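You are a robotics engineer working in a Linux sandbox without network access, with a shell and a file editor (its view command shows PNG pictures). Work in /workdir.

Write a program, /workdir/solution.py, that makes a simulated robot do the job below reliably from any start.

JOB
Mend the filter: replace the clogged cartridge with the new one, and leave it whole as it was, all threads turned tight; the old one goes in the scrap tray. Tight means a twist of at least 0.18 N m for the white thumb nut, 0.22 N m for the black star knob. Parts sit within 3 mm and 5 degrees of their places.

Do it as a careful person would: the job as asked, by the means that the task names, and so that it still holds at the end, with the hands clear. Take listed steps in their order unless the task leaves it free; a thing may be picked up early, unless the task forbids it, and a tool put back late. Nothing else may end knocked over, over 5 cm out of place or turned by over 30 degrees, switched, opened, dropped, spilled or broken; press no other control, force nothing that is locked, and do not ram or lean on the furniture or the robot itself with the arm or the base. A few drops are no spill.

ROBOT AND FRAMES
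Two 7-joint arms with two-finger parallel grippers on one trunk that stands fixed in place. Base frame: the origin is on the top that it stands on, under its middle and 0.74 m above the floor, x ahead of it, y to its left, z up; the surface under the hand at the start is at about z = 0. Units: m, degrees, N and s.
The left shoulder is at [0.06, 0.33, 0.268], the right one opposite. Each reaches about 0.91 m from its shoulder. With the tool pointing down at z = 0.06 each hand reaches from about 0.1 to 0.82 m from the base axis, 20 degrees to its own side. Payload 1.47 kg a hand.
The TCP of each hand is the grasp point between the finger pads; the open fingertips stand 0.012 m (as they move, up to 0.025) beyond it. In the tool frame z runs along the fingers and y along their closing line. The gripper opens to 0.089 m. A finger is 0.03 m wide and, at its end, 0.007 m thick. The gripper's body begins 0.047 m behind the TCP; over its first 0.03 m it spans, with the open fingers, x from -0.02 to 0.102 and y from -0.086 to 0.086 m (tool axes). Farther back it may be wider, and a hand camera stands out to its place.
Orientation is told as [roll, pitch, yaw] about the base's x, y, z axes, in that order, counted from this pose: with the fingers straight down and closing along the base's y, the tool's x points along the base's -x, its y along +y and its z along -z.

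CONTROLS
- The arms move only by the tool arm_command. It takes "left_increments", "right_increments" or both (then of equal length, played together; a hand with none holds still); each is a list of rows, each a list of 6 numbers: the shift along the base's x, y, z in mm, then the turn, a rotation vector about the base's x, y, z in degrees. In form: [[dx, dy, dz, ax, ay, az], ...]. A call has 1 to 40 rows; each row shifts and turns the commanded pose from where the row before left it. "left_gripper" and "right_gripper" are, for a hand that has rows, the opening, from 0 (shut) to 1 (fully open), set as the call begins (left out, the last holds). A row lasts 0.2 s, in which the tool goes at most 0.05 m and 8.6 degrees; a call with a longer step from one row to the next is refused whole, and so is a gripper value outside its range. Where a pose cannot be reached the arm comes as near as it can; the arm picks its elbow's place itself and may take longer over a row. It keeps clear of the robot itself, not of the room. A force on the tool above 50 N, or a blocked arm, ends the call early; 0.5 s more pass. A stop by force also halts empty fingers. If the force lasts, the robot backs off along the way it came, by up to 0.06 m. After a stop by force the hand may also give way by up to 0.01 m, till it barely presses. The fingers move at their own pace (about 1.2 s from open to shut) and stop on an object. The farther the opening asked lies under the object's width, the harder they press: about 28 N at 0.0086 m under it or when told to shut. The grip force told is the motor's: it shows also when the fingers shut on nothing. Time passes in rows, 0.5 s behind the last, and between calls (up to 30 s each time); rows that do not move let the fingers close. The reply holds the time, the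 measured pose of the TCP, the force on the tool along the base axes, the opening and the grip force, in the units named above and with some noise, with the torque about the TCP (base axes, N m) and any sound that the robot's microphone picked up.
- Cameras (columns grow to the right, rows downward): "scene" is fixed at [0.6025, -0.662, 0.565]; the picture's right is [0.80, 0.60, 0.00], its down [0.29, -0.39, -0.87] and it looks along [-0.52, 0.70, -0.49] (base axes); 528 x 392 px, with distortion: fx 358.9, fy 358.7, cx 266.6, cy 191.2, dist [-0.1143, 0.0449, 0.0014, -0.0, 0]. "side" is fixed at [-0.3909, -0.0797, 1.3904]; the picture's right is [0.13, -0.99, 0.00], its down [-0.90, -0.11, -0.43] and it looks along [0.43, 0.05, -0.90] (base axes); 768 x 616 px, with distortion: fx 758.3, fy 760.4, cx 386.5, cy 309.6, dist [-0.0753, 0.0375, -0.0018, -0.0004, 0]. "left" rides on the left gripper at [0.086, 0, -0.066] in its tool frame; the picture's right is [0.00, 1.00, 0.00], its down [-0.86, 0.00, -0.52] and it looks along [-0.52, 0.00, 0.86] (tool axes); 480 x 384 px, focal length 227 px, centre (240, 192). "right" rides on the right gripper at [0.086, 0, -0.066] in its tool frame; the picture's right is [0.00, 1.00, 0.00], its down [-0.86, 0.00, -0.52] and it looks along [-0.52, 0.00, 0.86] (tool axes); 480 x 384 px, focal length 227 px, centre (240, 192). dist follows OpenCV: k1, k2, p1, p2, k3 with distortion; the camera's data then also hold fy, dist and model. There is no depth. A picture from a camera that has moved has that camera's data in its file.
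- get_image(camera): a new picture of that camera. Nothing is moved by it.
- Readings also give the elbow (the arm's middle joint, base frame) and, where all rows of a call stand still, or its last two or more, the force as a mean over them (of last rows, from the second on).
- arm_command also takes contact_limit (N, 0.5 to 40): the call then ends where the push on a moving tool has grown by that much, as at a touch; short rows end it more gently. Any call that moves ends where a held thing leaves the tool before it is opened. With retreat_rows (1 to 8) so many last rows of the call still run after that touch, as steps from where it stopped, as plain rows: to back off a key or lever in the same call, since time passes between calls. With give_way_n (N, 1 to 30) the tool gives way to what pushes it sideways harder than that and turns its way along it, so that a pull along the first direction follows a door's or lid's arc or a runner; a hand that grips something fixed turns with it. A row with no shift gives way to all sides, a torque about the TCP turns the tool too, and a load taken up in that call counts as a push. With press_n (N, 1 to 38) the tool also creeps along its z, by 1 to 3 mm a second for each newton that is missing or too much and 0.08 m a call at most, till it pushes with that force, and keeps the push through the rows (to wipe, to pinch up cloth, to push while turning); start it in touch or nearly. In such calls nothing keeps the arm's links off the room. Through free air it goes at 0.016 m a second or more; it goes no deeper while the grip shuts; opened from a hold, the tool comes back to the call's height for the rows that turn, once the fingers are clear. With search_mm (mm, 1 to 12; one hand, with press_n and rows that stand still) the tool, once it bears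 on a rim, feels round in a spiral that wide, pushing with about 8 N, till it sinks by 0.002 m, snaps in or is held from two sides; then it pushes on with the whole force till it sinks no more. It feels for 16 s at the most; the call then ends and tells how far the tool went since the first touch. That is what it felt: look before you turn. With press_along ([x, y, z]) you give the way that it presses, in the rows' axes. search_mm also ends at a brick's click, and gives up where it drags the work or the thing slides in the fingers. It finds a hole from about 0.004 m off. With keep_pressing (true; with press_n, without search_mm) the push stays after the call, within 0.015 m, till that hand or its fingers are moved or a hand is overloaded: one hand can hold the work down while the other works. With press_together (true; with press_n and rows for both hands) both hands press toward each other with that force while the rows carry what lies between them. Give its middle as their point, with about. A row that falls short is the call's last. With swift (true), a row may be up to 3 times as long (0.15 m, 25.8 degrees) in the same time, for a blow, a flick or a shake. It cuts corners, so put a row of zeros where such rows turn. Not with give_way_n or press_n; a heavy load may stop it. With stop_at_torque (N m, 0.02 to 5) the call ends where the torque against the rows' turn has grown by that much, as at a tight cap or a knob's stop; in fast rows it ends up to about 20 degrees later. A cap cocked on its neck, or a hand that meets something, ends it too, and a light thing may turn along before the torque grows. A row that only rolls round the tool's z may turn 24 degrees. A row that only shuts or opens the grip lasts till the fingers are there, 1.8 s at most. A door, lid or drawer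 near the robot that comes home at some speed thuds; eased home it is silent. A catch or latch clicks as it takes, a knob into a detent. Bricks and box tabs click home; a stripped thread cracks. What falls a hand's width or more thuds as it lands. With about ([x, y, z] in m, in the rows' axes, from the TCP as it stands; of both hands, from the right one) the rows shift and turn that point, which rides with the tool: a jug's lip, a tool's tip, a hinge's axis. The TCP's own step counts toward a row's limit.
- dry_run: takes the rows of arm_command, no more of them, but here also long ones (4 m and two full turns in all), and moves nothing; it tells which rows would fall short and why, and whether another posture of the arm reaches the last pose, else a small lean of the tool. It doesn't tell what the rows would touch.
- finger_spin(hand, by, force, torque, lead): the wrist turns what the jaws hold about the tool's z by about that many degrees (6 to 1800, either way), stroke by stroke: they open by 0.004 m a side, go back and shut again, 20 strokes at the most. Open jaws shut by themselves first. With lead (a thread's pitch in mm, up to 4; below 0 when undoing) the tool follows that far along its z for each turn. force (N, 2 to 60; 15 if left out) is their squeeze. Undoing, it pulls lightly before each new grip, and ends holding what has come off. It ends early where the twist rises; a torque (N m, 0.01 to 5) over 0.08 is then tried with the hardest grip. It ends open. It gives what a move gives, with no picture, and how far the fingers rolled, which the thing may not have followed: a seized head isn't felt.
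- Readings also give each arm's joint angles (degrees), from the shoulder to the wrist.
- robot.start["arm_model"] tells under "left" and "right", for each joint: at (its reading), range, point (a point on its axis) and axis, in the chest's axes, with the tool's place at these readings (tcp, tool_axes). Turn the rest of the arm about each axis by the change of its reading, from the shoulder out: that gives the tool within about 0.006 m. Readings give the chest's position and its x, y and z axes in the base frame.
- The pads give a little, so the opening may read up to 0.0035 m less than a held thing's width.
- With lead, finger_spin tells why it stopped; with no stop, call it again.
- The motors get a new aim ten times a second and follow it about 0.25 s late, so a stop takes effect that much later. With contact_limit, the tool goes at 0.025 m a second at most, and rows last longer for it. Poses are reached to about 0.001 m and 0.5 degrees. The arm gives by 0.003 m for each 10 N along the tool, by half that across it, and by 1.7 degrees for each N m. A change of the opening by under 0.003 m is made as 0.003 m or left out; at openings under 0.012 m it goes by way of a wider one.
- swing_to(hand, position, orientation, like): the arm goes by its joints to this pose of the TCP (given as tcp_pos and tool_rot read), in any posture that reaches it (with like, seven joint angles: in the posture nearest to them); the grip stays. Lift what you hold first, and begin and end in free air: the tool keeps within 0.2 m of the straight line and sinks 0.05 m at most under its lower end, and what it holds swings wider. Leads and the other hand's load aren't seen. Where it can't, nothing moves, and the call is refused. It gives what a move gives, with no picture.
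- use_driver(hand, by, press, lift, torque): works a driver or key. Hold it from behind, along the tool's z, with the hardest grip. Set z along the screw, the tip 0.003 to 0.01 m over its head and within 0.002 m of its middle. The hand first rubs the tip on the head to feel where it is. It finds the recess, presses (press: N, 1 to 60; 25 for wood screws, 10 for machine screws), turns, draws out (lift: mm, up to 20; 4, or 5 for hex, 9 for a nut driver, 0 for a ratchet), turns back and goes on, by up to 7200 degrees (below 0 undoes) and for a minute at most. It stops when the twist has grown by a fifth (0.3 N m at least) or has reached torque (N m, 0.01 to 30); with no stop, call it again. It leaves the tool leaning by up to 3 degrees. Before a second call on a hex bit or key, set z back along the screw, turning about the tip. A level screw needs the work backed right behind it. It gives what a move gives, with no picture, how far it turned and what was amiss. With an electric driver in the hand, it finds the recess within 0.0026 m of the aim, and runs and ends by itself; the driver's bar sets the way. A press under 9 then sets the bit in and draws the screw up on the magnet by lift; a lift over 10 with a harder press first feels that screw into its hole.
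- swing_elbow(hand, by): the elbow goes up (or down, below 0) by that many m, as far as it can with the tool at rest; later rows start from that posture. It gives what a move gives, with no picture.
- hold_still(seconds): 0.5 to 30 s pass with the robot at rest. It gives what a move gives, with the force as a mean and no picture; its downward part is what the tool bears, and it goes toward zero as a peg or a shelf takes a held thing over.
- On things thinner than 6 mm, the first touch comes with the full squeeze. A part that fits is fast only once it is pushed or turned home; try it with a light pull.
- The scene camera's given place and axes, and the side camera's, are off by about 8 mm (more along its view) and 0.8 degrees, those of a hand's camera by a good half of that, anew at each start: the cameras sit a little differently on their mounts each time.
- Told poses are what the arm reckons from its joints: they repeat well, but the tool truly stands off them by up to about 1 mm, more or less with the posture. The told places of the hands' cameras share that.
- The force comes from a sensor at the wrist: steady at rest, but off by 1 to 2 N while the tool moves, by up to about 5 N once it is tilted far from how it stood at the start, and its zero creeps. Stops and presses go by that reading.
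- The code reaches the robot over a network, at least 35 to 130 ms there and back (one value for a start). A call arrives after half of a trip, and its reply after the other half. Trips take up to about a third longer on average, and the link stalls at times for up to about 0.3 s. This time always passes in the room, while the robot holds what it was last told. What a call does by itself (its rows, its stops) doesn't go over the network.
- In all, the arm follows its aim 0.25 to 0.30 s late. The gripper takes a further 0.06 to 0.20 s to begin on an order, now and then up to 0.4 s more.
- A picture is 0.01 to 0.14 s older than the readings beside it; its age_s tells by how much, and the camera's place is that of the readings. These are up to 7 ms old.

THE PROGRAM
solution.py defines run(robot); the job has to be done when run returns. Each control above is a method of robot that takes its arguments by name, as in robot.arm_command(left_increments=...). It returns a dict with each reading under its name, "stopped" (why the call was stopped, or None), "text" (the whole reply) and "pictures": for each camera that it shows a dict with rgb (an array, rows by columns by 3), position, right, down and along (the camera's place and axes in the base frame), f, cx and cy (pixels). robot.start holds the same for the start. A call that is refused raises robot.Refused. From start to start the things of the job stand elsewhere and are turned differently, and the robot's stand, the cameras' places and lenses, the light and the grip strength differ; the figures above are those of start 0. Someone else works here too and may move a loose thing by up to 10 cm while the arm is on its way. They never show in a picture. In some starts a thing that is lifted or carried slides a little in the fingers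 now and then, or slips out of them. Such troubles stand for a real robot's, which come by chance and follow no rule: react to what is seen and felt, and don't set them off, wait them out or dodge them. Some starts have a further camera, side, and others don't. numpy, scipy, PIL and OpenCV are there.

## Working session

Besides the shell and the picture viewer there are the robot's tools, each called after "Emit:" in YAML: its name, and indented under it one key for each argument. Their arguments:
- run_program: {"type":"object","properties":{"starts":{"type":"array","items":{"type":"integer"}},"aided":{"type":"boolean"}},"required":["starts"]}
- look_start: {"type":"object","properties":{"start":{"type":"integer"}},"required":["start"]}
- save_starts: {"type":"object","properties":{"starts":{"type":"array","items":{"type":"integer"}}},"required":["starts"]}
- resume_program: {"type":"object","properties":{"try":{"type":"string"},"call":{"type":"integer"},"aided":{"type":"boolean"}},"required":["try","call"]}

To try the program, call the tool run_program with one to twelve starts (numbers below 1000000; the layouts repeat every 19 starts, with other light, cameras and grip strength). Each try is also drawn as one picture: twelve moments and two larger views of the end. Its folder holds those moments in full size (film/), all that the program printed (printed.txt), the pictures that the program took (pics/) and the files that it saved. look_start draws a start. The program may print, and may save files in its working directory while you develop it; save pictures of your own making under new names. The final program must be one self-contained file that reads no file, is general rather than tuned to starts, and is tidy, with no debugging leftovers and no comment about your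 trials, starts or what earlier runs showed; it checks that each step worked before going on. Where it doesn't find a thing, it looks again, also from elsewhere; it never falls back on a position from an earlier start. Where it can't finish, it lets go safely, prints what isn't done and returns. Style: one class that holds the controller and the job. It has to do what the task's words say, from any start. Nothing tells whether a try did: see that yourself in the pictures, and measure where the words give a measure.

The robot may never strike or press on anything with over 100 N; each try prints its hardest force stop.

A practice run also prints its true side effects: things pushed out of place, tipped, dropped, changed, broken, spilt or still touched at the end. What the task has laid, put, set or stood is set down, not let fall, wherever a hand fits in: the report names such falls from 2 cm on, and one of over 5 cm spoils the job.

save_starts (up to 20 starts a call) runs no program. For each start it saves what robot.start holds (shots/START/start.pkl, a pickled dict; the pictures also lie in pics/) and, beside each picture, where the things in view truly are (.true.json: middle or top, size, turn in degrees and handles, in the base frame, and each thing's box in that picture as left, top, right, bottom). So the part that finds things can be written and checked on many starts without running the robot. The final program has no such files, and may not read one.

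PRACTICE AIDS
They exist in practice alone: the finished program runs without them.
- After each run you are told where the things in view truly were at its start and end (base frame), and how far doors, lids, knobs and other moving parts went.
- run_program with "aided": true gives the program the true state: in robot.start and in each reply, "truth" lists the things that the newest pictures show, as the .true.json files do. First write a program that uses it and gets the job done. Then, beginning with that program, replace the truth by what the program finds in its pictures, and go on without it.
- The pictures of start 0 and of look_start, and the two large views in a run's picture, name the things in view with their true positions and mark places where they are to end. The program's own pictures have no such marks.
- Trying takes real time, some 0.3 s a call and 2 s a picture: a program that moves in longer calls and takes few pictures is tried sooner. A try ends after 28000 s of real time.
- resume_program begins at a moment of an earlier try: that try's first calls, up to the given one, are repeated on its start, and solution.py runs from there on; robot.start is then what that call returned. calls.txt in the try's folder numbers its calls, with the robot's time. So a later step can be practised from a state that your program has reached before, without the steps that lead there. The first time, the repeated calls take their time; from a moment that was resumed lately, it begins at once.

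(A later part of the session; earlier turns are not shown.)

View /workdir/v/side0.png

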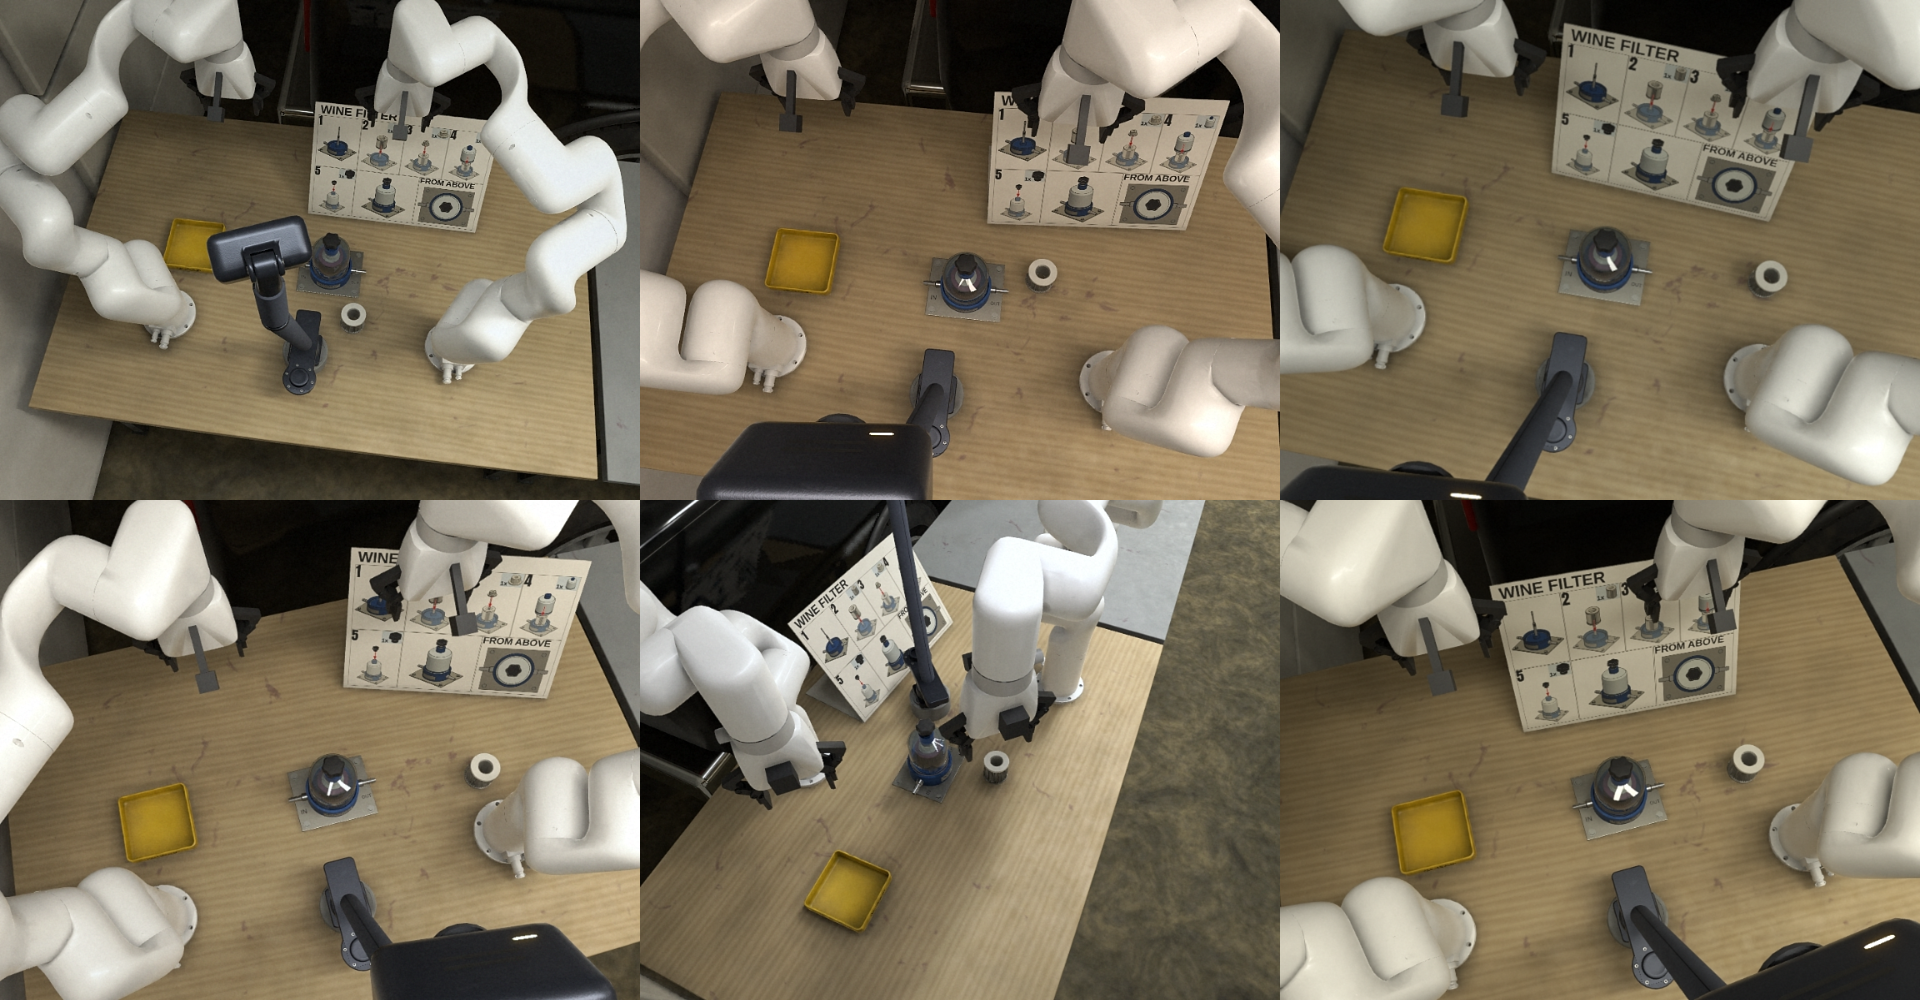

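View /workdir/v/side1.png

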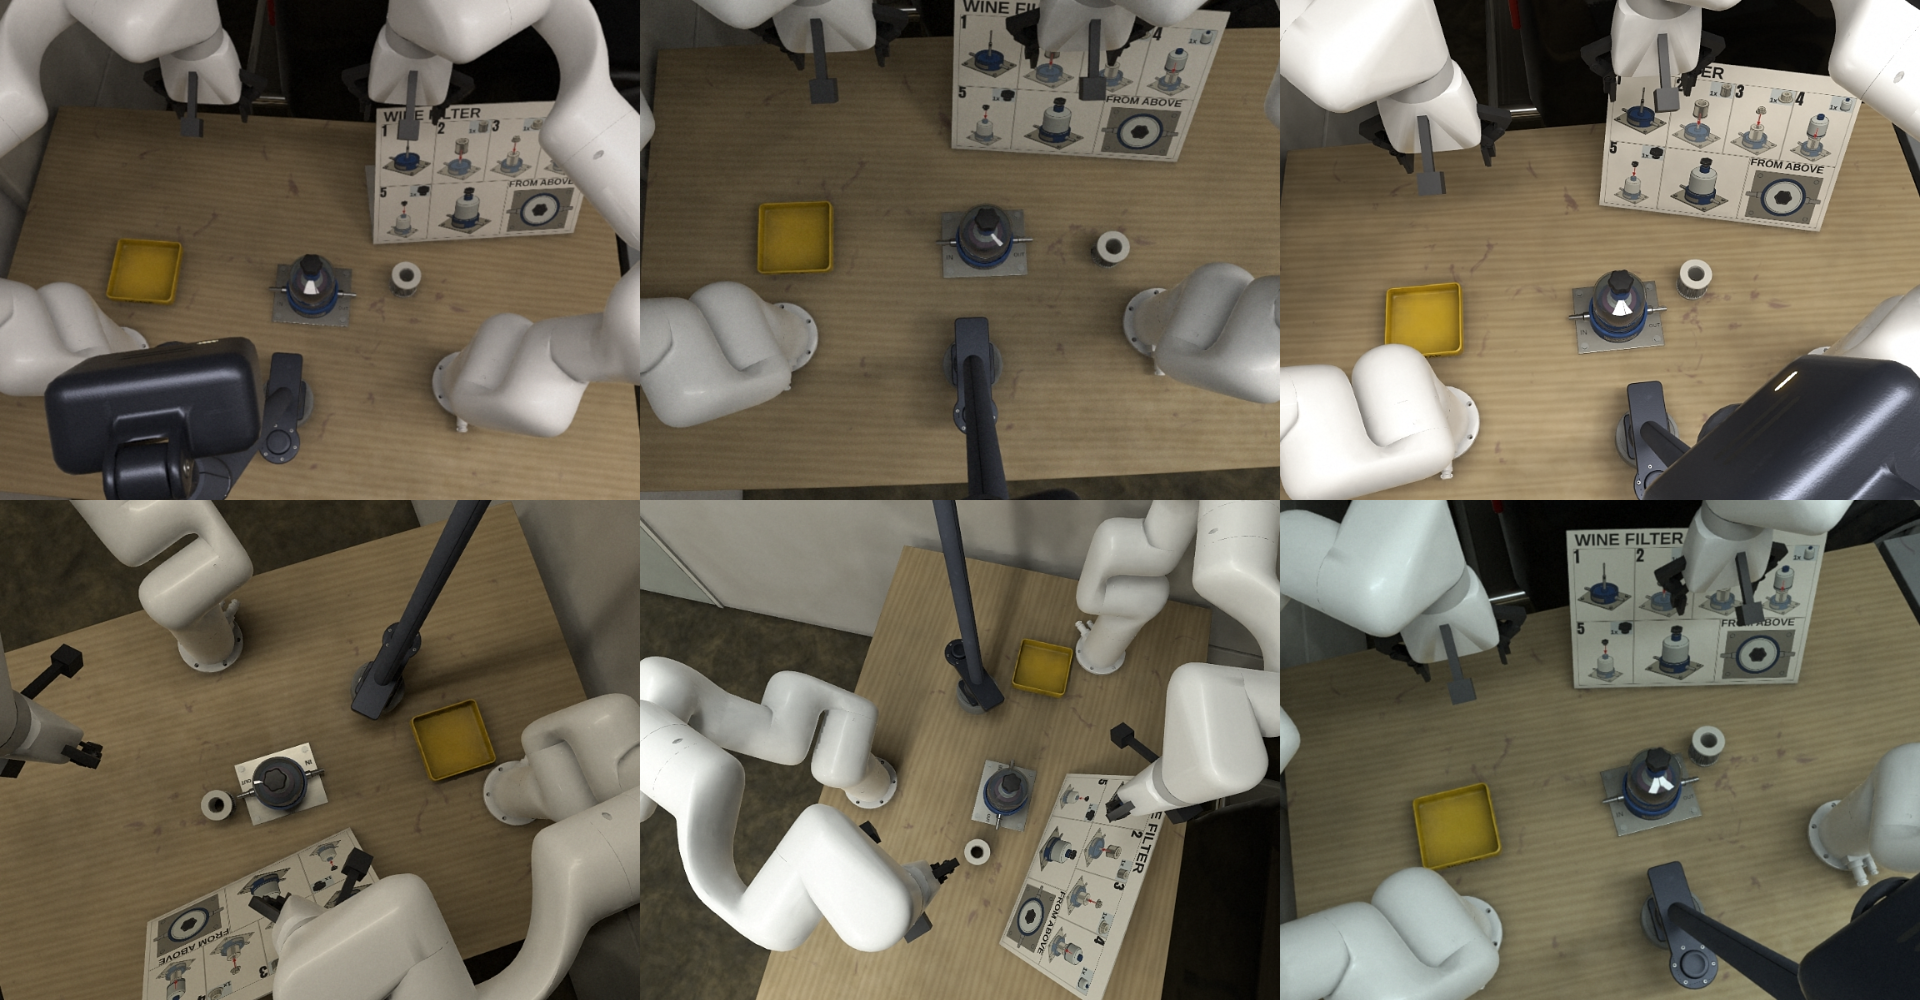

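View /workdir/v/side2.png

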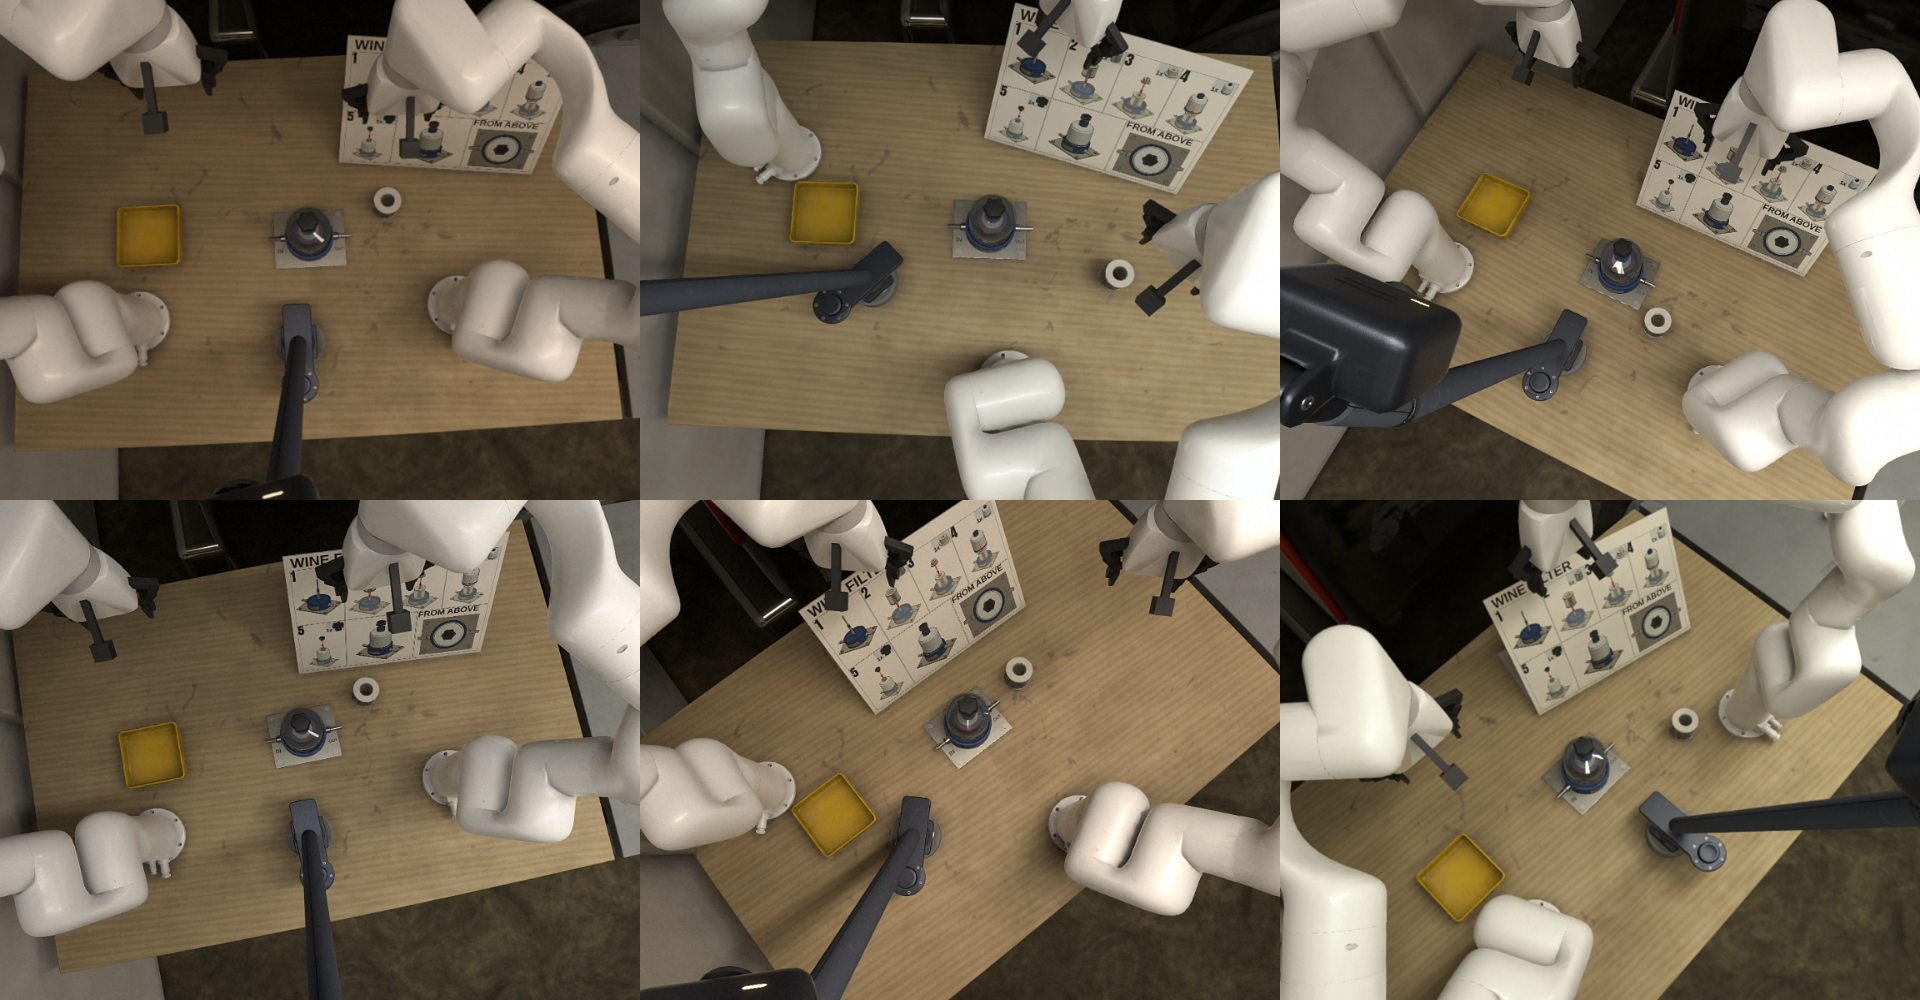

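View /workdir/v/a.png

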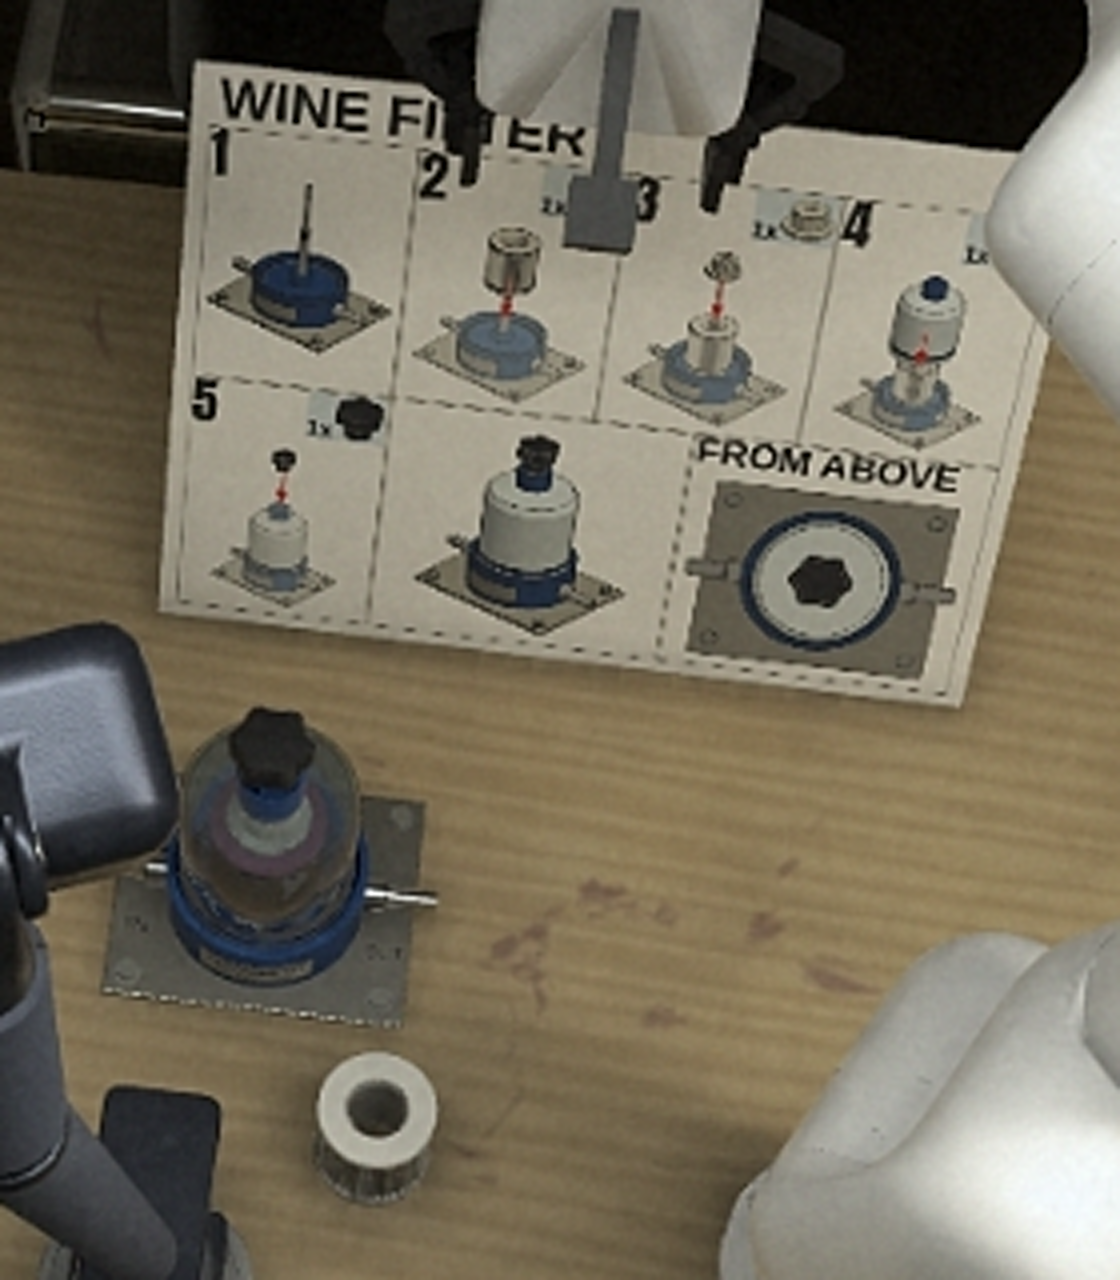

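```bash
cd /workdir; mkdir -p dev; cat > dev/base.py <<'EOF'
import numpy as np, cv2, json, pickle
from scipy.spatial.transform import Rotation as Rot
R0 = np.diag([-1.0, 1.0, -1.0])
def rot(roll=0,pitch=0,yaw=0):
    return Rot.from_euler('xyz',[roll,pitch,yaw],degrees=True).as_matrix()@R0
class B:
    def __init__(s,robot):
        s.r=robot; s.st=robot.start; s.truth=robot.start.get('truth')
    def up(s,rep,show=False):
        if 'left_tcp_pos' in rep or 'right_tcp_pos' in rep:
            s.st={**s.st,**rep}
        if rep.get('truth'): s.truth=rep['truth']
        if show: print(rep['text'])
        return rep
    def pos(s,h): return np.array(s.st[h+'_tcp_pos'])
    def R(s,h): return rot(*s.st[h+'_tool_rot'])
    def rows(s,h,p,R=None,step=0.04,ang=8):
        d=np.array(p)-s.pos(h)
        w=np.zeros(3) if R is None else Rot.from_matrix(R@s.R(h).T).as_rotvec(degrees=True)
        n=int(max(1,np.ceil(np.linalg.norm(d)/step),np.ceil(np.linalg.norm(w)/ang)))
        return [[*(d*1000/n).tolist(),*(w/n).tolist()]]*n
    def cmd(s,h,rows,grip=None,show=False,**k):
        k[h+'_increments']=[[float(x) for x in r] for r in rows]
        if grip is not None: k[h+'_gripper']=float(grip)
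        rep=s.up(s.r.arm_command(**k),show)
        s.brief(h,rep)
        return rep
    def brief(s,h,rep):
        print('  t',rep.get('time'),h,rep.get(h+'_tcp_pos'),rep.get(h+'_tool_rot'),'F',rep.get(h+'_contact_force'),'M',rep.get(h+'_moment'),'op',rep.get(h+'_opening'),rep.get(h+'_grasp_force'),'J',rep.get(h+'_joint angles'),'stop',rep.get('stopped'))
    def go(s,h,p,R=None,grip=None,step=0.04,**k):
        return s.cmd(h,s.rows(h,p,R,step),grip,**k)
    def img(s,c):
        rep=s.up(s.r.get_image(camera=c)); return rep['pictures'][c]
    def T(s,name):
        t=s.truth if isinstance(s.truth,list) else s.truth['things']
        for x in t:
            if x['name']==name: return x
EOF
cat > dev/e1.py <<'EOF'
def run(robot):
    b=B(robot)
    print(type(b.truth), b.truth)
    print([x for x in dir(robot) if not x.startswith('_')])
    h='right'
    r=b.go(h,[0.22,-0.03,0.36],rot(),show=True)
    print(r.keys(), r['pictures'].keys())
    r=b.img(h)
    b.go(h,[0.22,-0.03,0.26],rot()); b.img(h)
    b.go(h,[0.22,-0.03,0.21],rot()); b.img(h)
    b.go(h,[0.22,-0.03,0.30],rot(0,30,0)); b.img(h)
    b.go(h,[0.28,-0.03,0.25],rot(0,30,0)); b.img(h)
    b.go(h,[0.25,-0.15,0.30],rot(0,0,0)); b.img(h)
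    b.go(h,[0.22,-0.15,0.15],rot(0,0,70)); b.img(h)
    b.go(h,[0.22,-0.17,0.10],rot(0,-20,0)@np.eye(3) if 0 else Rot.from_euler('z',90,degrees=True).as_matrix()@rot(0,-25,0)); b.img(h)
    b.go(h,[0.25,-0.15,0.30],rot(0,0,0)); 
    b.go(h,[0.32,-0.165,0.28],rot(0,-15,0)); b.img(h)
    b.go(h,[0.33,-0.08,0.24],rot(0,-15,0)); b.img(h)
    b.go(h,[0.33,-0.25,0.24],rot(0,-15,0)); b.img(h)
    r=robot.dry_run(right_increments=[[-100,200,0,0,0,0],[0,300,0,0,0,0],[0,100,-100,0,0,0]])
    print(r)
EOF
cat dev/base.py dev/e1.py > solution.py
```

```text
(no output)
```

Emit:
run_program:
  starts: [2]
  aided: true

```text
start 2: the program ran to its end; ended at 23 s after 24 calls; force stops 0; side effects: none; picture: runs/002_start2/film.png
truly, at the start (base frame, m): cartridge middle [0.238, -0.319, 0.03], turned 156.0 degrees; clear filter bell middle [0.22, -0.03, 0.091], turned -90.0 degrees; white thumb nut middle [0.22, -0.03, 0.104], turned -90.0 degrees; black star knob middle [0.22, -0.03, 0.161], turned -90.0 degrees; clogged cartridge middle [0.22, -0.03, 0.064], turned -90.0 degrees; filter scrap top [0.24, 0.305, 0.004], turned -90.0 degrees; leaflet middle [0.47, -0.115, 0.133], turned -94.0 degrees; scrap tray middle [0.24, 0.305, 0.015], turned -90.0 degrees
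truly, at the end (base frame, m): cartridge middle [0.238, -0.319, 0.03], turned 156.0 degrees; clear filter bell middle [0.22, -0.03, 0.091], turned -90.0 degrees; white thumb nut middle [0.22, -0.03, 0.104], turned -90.0 degrees; black star knob middle [0.22, -0.03, 0.161], turned -90.0 degrees; clogged cartridge middle [0.22, -0.03, 0.064], turned -90.0 degrees; filter scrap top [0.24, 0.305, 0.004], turned -90.0 degrees; leaflet middle [0.47, -0.115, 0.133], turned -94.0 degrees; scrap tray middle [0.24, 0.305, 0.015], turned -90.0 degrees
4.8 right [0.2196, -0.1619, 0.1174] [1.0, -16.7, 83.2] F [0.0, -0.7, 0.4] M [0.09, -0.01, 0.0] op 0.0888 0.0 J [93.9, -115.8, -71.5, 174.5, -74.5, 100.7, -175.4] stop None
  t 17.7 right [0.2504, -0.1498, 0.2996] [-0.2, 0.2, -0.4] F [0.0, 0.1, 0.2] M [-0.02, 0.0, 0.01] op 0.0888 0.0 J [107.5, -62.3, -37.5, 138.3, -32.7, 97.1, -96.2] stop None
  t 18.8 right [0.32, -0.1646, 0.2805] [-0.3, -14.8, 0.2] F [0.3, -0.6, -0.2] M [0.09, 0.02, 0.02] op 0.0888 0.0 J [103.6, -65.5, -39.4, 143.9, -50.1, 92.4, -99.5] stop None
  t 20.2 right [0.3302, -0.0805, 0.2398] [0.3, -15.5, -0.1] F [0.2, -0.9, 0.1] M [0.13, 0.0, 0.04] op 0.0888 0.0 J [115.3, -51.3, -51.2, 140.9, -53.9, 78.7, -91.6] stop None
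  t 22.2 right [0.3296, -0.2498, 0.2396] [0.1, -14.9, 0.2] F [0.2, -0.4, 0.2] M [0.06, 0.06, 0.01] op 0.0888 0.0 J [88.2, -81.0, -41.6, 154.3, -55.9, 95.1, -110.9] stop None
{'stopped': None, 'text': 'right hand would fall short: row 3 (row 3: the arm would meet the other arm; short by 0.125 m and 0.0 degrees; no clear posture reaches the last pose from here; it does with the tool turned by [20.0, 21.0, 5.0] degrees about the base axes)', 'right hand would fall short': 'row 3 (row 3: the arm would meet the other arm; short by 0.125 m and 0.0 degrees; no clear posture reaches the last pose from here; it does with the tool turned by [20.0, 21.0, 5.0] degrees about the base axes)', 'truth': [{'name': 'cartridge', 'centre': [0.238, -0.319, 0.03], 'size': [0.056, 0.056, 0.06], 'yaw': 156.0, 'tilt': 0, 'foot_top_z': [0.0, 0.06]}, {'name': 'clear filter bell', 'centre': [0.22, -0.03, 0.091], 'size': [0.086, 0.086, 0.113], 'yaw': -90.0, 'tilt': 0, 'foot_top_z': [0.034, 0.147]}, {'name': 'white thumb nut', 'centre': [0.22, -0.03, 0.104], 'size': [0.04, 0.04, 0.02], 'yaw': -90.0, 'tilt': 0, 'foot_top_z': [0.094, 0.114]}, {'name': 'black star knob', 'centre': [0.22, -0.03, 0.161], 'size': [0.038, 0.038, 0.028], 'yaw': -90.0, 'tilt': 0, 'foot_top_z': [0.147, 0.175]}, {'name': 'clogged cartridge', 'centre': [0.22, -0.03, 0.064], 'size': [0.056, 0.056, 0.06], 'yaw': -90.0, 'tilt': 0, 'foot_top_z': [0.034, 0.094]}, {'name': 'filter scrap', 'top': [0.24, 0.305, 0.004], 'size': [0.124, 0.124], 'yaw': -90.0}, {'name': 'leaflet', 'centre': [0.47, -0.115, 0.133], 'size': [0.42, 0.193, 0.265], 'yaw': -94.0, 'tilt': 0, 'foot_top_z': [0.0, 0.265]}, {'name': 'scrap tray', 'centre': [0.24, 0.305, 0.015], 'size': [0.13, 0.13, 0.03], 'yaw': -90.0, 'tilt': 0, 'foot_top_z': [0.0, 0.03]}], 'pictures':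 {}}
```

```bash
cd /workdir; ls -R runs/002_start2 | head -80; cut -c1-400 runs/002_start2/printed.txt; cut -c1-200 runs/002_start2/calls.txt
```

```text
runs/002_start2:
calls.txt
film
film.png
pics
printed.txt
solution.py

runs/002_start2/film:
00_0s.png
01_0s.png
02_5s.png
03_5s.png
04_5s.png
05_11s.png
06_11s.png
07_18s.png
08_18s.png
09_18s.png
10_23s.png
11_23s.png

runs/002_start2/pics:
000_left.json
000_left.png
000_right.json
000_right.png
000_scene.json
000_scene.png
000_side.json
000_side.png
002_right.json
002_right.png
004_right.json
004_right.png
007_right.json
007_right.png
009_right.json
009_right.png
011_right.json
011_right.png
014_right.json
014_right.png
016_right.json
016_right.png
018_right.json
018_right.png
022_right.json
022_right.png
024_right.json
024_right.png
026_right.json
026_right.png
<class 'list'> [{'name': 'cartridge', 'centre': [0.238, -0.319, 0.03], 'size': [0.056, 0.056, 0.06], 'yaw': 156.0, 'tilt': 0, 'foot_top_z': [0.0, 0.06]}, {'name': 'clear filter bell', 'centre': [0.22, -0.03, 0.091], 'size': [0.086, 0.086, 0.113], 'yaw': -90.0, 'tilt': 0, 'foot_top_z': [0.034, 0.147]}, {'name': 'white thumb nut', 'centre': [0.22, -0.03, 0.104], 'size': [0.04, 0.04, 0.02], 'yaw': -9
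['Refused', 'start']
time: 2.8
left_tcp_pos: [0.3596, 0.1555, 0.3726]
left_tool_rot: [0.0, -0.1, -0.1]
left_contact_force: [0.1, -0.1, 0.0]
left_moment: [0.01, 0.01, 0.0]
left_opening: 0.0888
left_grasp_force: 0.0
left_joint angles: [65.4, -28.4, -25.7, 116.8, -11.9, 89.1, -137.4]
left_elbow: [0.0399, 0.4281, 0.5481]
right_tcp_pos: [0.2206, -0.0307, 0.3604]
right_tool_rot: [0.0, 0.0, 0.0]
right_contact_force: [0.0, 0.1, 0.0]
right_moment: [-0.02, -0.01, 0.0]
right_opening: 0.0888
right_grasp_force: 0.0
right_joint angles: [73.9, -26.8, -9.0, 120.4, -4.1, 86.2, -113.9]
right_elbow: [0.0442, -0.415, 0.5531]
right joints allow a turn about the tool's z of: [340.0, -120.0]
chest position: [-0.0001, 0.0001, 0.268]
chest axes: [[1.0, 0.0, 0.0], [0.0, 1.0, 0.0], [0.0, 0.0, 1.0]]
  t 2.8 right [0.2206, -0.0307, 0.3604] [0.0, 0.0, 0.0] F [0.0, 0.1, 0.0] M [-0.02, -0.01, 0.0] op 0.0888 0.0 J [73.9, -26.8, -9.0, 120.4, -4.1, 86.2, -113.9] stop None
dict_keys(['stopped', 'text', 'time', 'left_tcp_pos', 'left_tool_rot', 'left_contact_force', 'left_moment', 'left_opening', 'left_grasp_force', 'left_joint angles', 'left_elbow', 'right_tcp_pos', 'right_tool_rot', 'right_contact_force', 'right_moment', 'right_opening', 'right_grasp_force', 'right_joint angles', 'right_elbow', "right joints allow a turn about the tool's z of", 'chest position', 'ch
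  t 4.9 right [0.219, -0.0289, 0.2594] [-0.1, 0.0, 0.0] F [-0.1, 0.0, -0.1] M [-0.01, 0.0, 0.0] op 0.0888 0.1 J [74.6, -26.9, -10.6, 136.8, -5.1, 69.8, -113.1] stop None
  t 6.1 right [0.2204, -0.03, 0.2105] [0.2, 0.0, 0.0] F [0.5, 0.4, 0.3] M [-0.05, 0.06, 0.0] op 0.0888 0.1 J [74.1, -24.9, -11.2, 143.6, -5.3, 60.9, -113.6] stop None
  t 7.7 right [0.2206, -0.0306, 0.3002] [-0.2, 29.7, -0.3] F [-0.4, 1.6, -0.5] M [-0.23, -0.01, 0.12] op 0.0888 0.1 J [75.0, -13.5, -25.6, 119.0, 16.8, 92.6, -130.9] stop None
  t 8.9 right [0.2806, -0.0297, 0.2498] [0.0, 30.4, 0.0] F [-0.4, 1.6, -0.6] M [-0.21, -0.02, 0.12] op 0.0888 0.0 J [71.8, -1.9, -30.3, 115.8, 18.7, 89.5, -142.5] stop None
  t 10.6 right [0.2491, -0.1507, 0.2997] [0.1, -0.2, -0.1] F [0.2, 0.0, 0.1] M [0.0, 0.03, 0.0] op 0.0888 0.1 J [66.3, -46.2, -15.6, 141.4, -11.3, 83.6, -123.3] stop None
  t 13.2 right [0.2197, -0.1491, 0.1501] [0.1, 0.2, 70.4] F [-0.3, -0.2, -0.1] M [0.01, -0.04, 0.0] op 0.0888 0.1 J [88.4, -54.4, -39.6, 164.2, -34.2, 67.3, -172.9] stop None
  t 14.8 right [0.2196, -0.1619, 0.1174] [1.0, -16.7, 83.2] F [0.0, -0.7, 0.4] M [0.09, -0.01, 0.0] op 0.0888 0.0 J [93.9, -115.8, -71.5, 174.5, -74.5, 100.7, -175.4] stop None
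  t 17.7 right [0.2504, -0.1498, 0.2996] [-0.2, 0.2, -0.4] F [0.0, 0.1, 0.2] M [-0.02, 0.0, 0.01] op 0.0888 0.0 J [107.5, -62.3, -37.5, 138.3, -32.7, 97.1, -96.2] stop None
  t 18.8 right [0.32, -0.1646, 0.2805] [-0.3, -14.8, 0.2] F [0.3, -0.6, -0.2] M [0.09, 0.02, 0.02] op 0.0888 0.0 J [103.6, -65.5, -39.4, 143.9, -50.1, 92.4, -99.5] stop None
  t 20.2 right [0.3302, -0.0805, 0.2398] [0.3, -15.5, -0.1] F [0.2, -0.9, 0.1] M [0.13, 0.0, 0.04] op 0.0888 0.0 J [115.3, -51.3, -51.2, 140.9, -53.9, 78.7, -91.6] stop None
  t 22.2 right [0.3296, -0.2498, 0.2396] [0.1, -14.9, 0.2] F [0.2, -0.4, 0.2] M [0.06, 0.06, 0.01] op 0.0888 0.0 J [88.2, -81.0, -41.6, 154.3, -55.9, 95.1, -110.9] stop None
{'stopped': None, 'text': 'right hand would fall short: row 3 (row 3: the arm would meet the other arm; short by 0.125 m and 0.0 degrees; no clear posture reaches the last pose from here; it does with the tool turned by [20.0, 21.0, 5.0] degrees about the base axes)', 'right hand would fall short': 'row 3 (row 3: the arm would meet the other arm; short by 0.125 m and 0.0 degrees; no clear posture 
1 2.8 s arm_command
2 2.9 s get_image
3 4.9 s arm_command
4 5.0 s get_image
5 6.1 s arm_command
6 6.2 s get_image
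7 7.7 s arm_command
8 7.8 s get_image
9 8.9 s arm_command
10 9.0 s get_image
11 10.6 s arm_command
12 10.7 s get_image
13 13.2 s arm_command
14 13.3 s get_image
15 14.8 s arm_command
16 14.9 s get_image
17 17.7 s arm_command
18 18.8 s arm_command
19 18.9 s get_image
20 20.2 s arm_command
21 20.3 s get_image
22 22.2 s arm_command
23 22.3 s get_image
24 22.5 s dry_run
```

```bash
cd /workdir; cat > dev/mont.py <<'EOF'
import sys,cv2,numpy as np,glob,os
def mont(files,out,cols=3,scale=1.3):
    ims=[]
    for f in files:
        im=cv2.imread(f) if isinstance(f,str) else f
        im=cv2.resize(im,(int(480*scale),int(384*scale)),interpolation=cv2.INTER_CUBIC)
        if isinstance(f,str): cv2.putText(im,'/'.join(f.split('/')[-3::2]),(5,18),0,0.55,(0,255,255),1)
        ims.append(im)
    while len(ims)%cols: ims.append(np.zeros_like(ims[0]))
    cv2.imwrite(out,np.vstack([np.hstack(ims[i:i+cols]) for i in range(0,len(ims),cols)]))
if __name__=='__main__':
    mont(sys.argv[4:],sys.argv[1],int(sys.argv[2]),float(sys.argv[3]))
EOF
python3 dev/mont.py v/a.png 4 1.0 $(ls runs/002_start2/pics/*right.png); cp runs/002_start2/pics/007_right.png /tmp/; python3 dev/mont.py v/b.png 2 2 runs/002_start2/pics/{007,011,018,024}_right.png
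```

```text
(no output)
```

View /workdir/v/a.png

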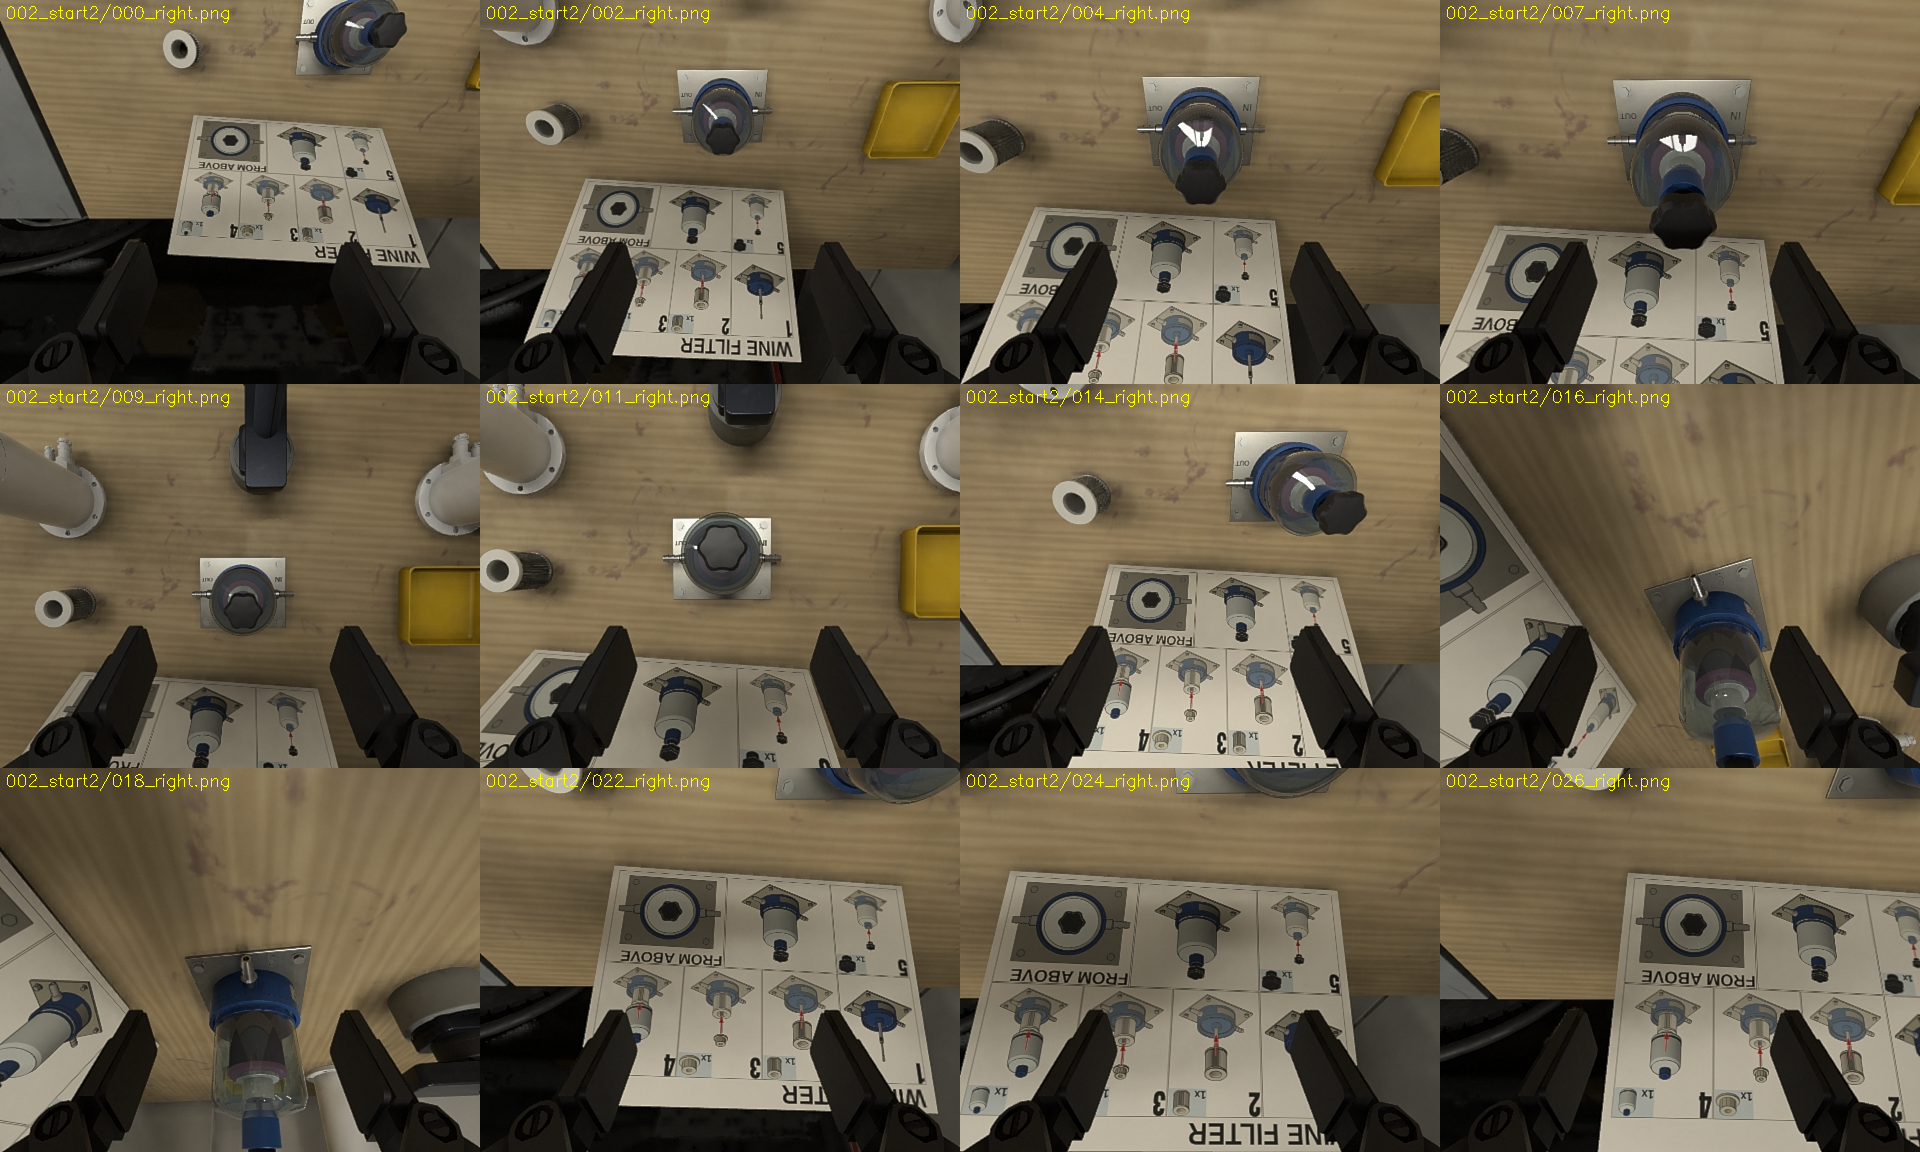

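View /workdir/v/b.png

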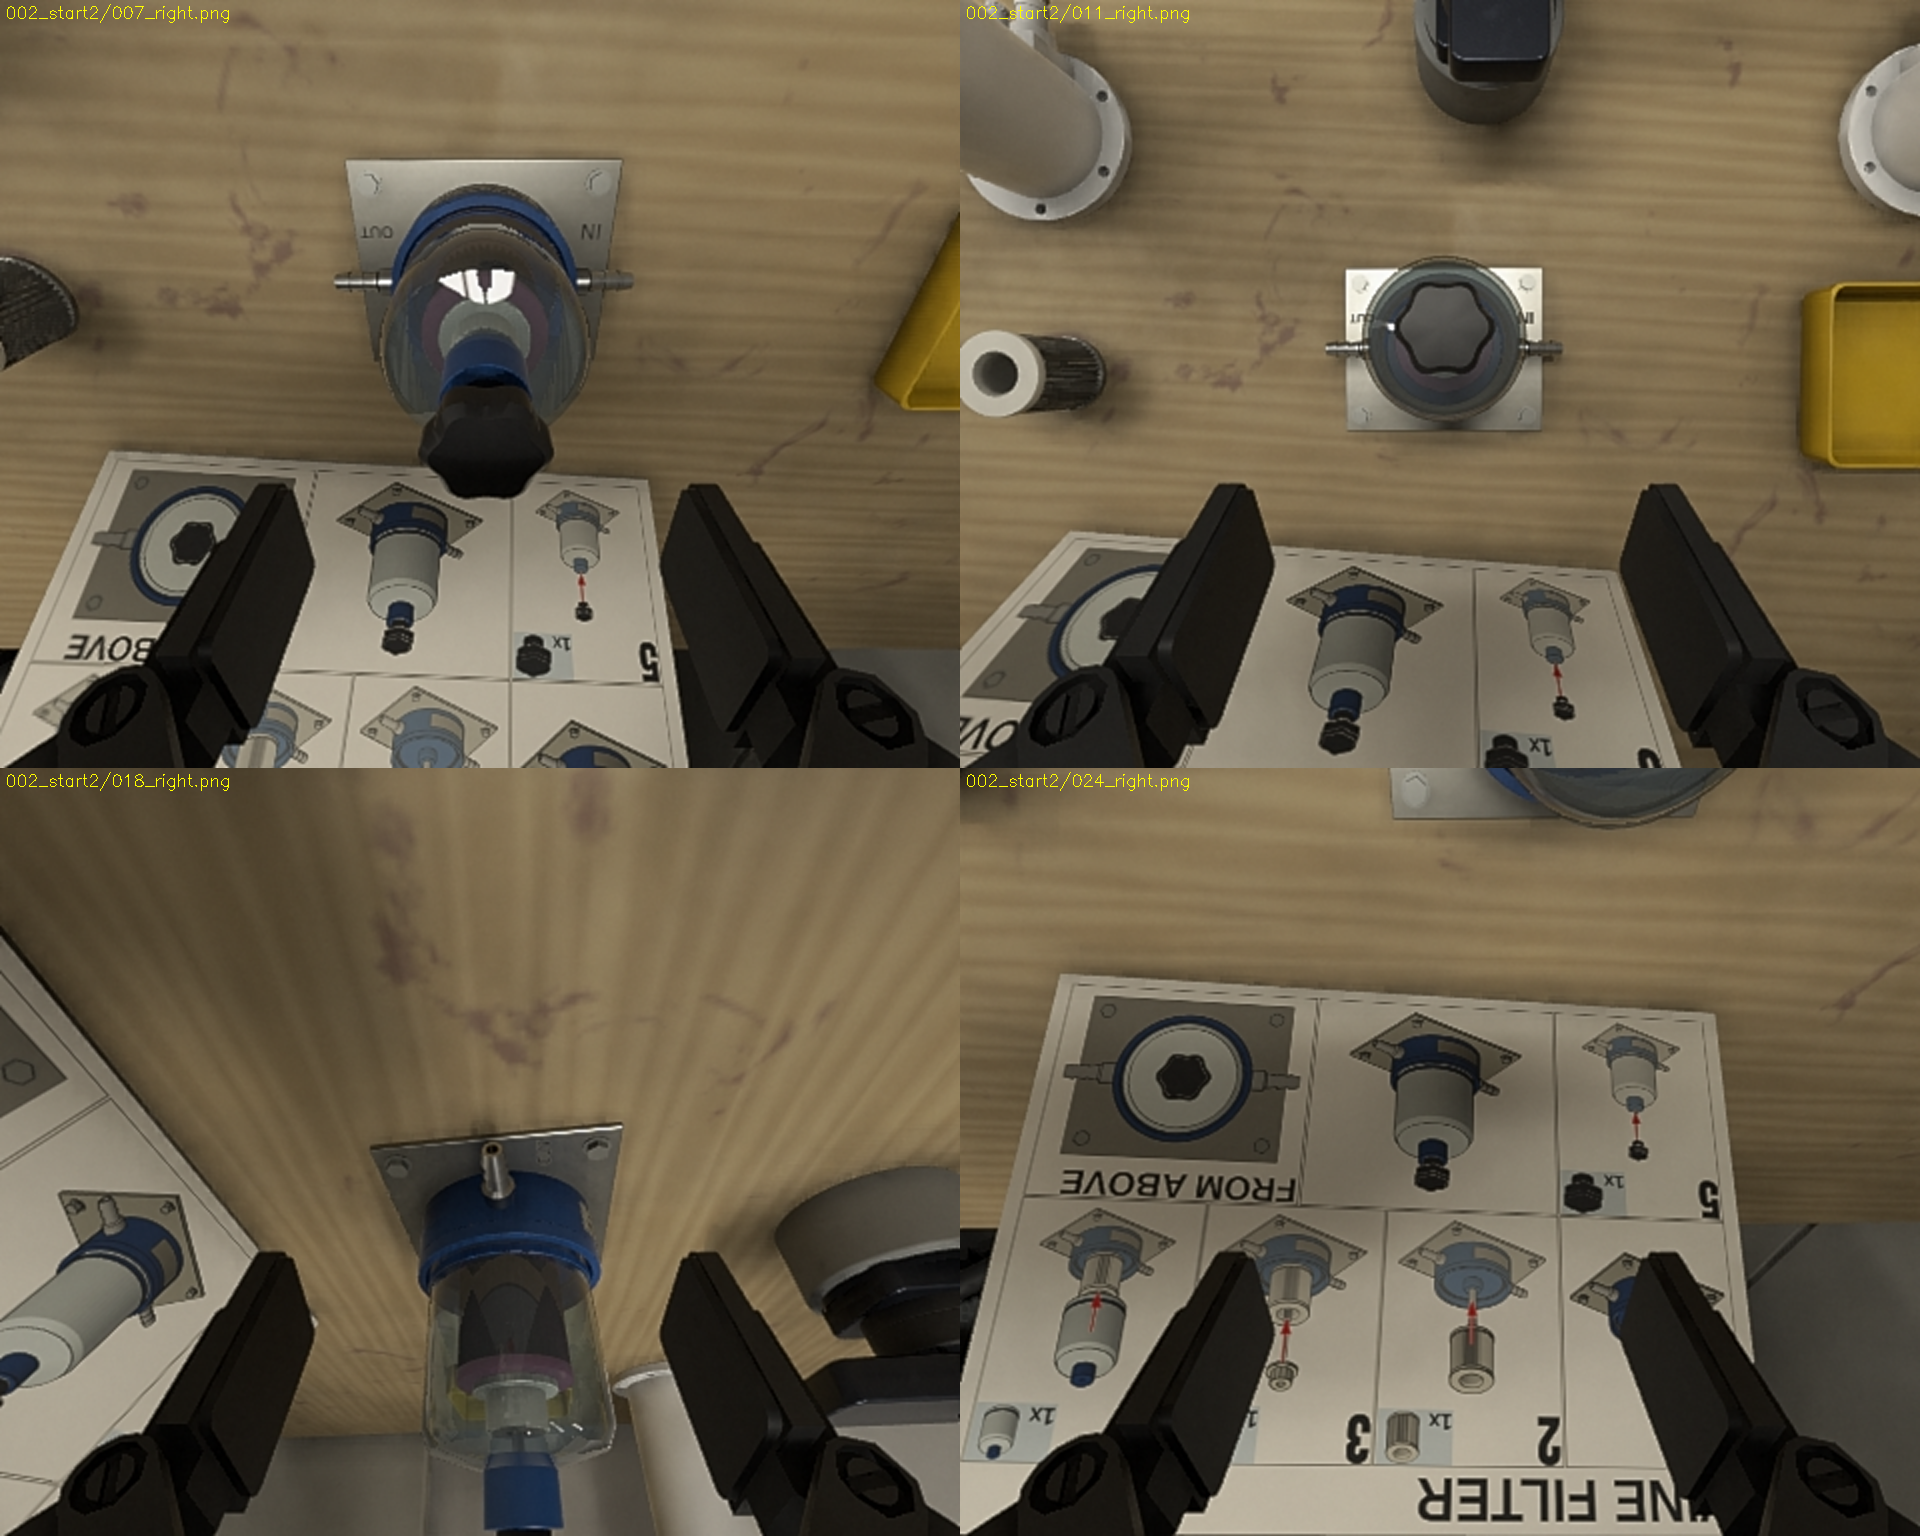

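```bash
cd /workdir; cat > dev/e2.py <<'EOF'
def run(robot):
    b=B(robot)
    h='right'
    c=np.array([0.22,-0.03])
    b.go('left',[0.3,0.33,0.38],rot())
    b.go(h,[*c,0.30],rot(),grip=0.65)
    b.go(h,[*c,0.20],rot()); b.img(h)
    b.go(h,[*c,0.180],rot(),contact_limit=6); b.img(h)
    b.cmd(h,[[0]*6]*2,grip=0.33); b.img(h)
    b.cmd(h,[[0]*6]*2)
    for i in range(5):
        r=b.up(robot.finger_spin(hand=h,by=-720,lead=-1.25,force=25,torque=0.6),show=True)
        r=b.img(h)
        print(b.T('black star knob'))
        if r['right_opening']<0.037: break
EOF
cat dev/base.py dev/e2.py > solution.py
```

```text
(no output)
```

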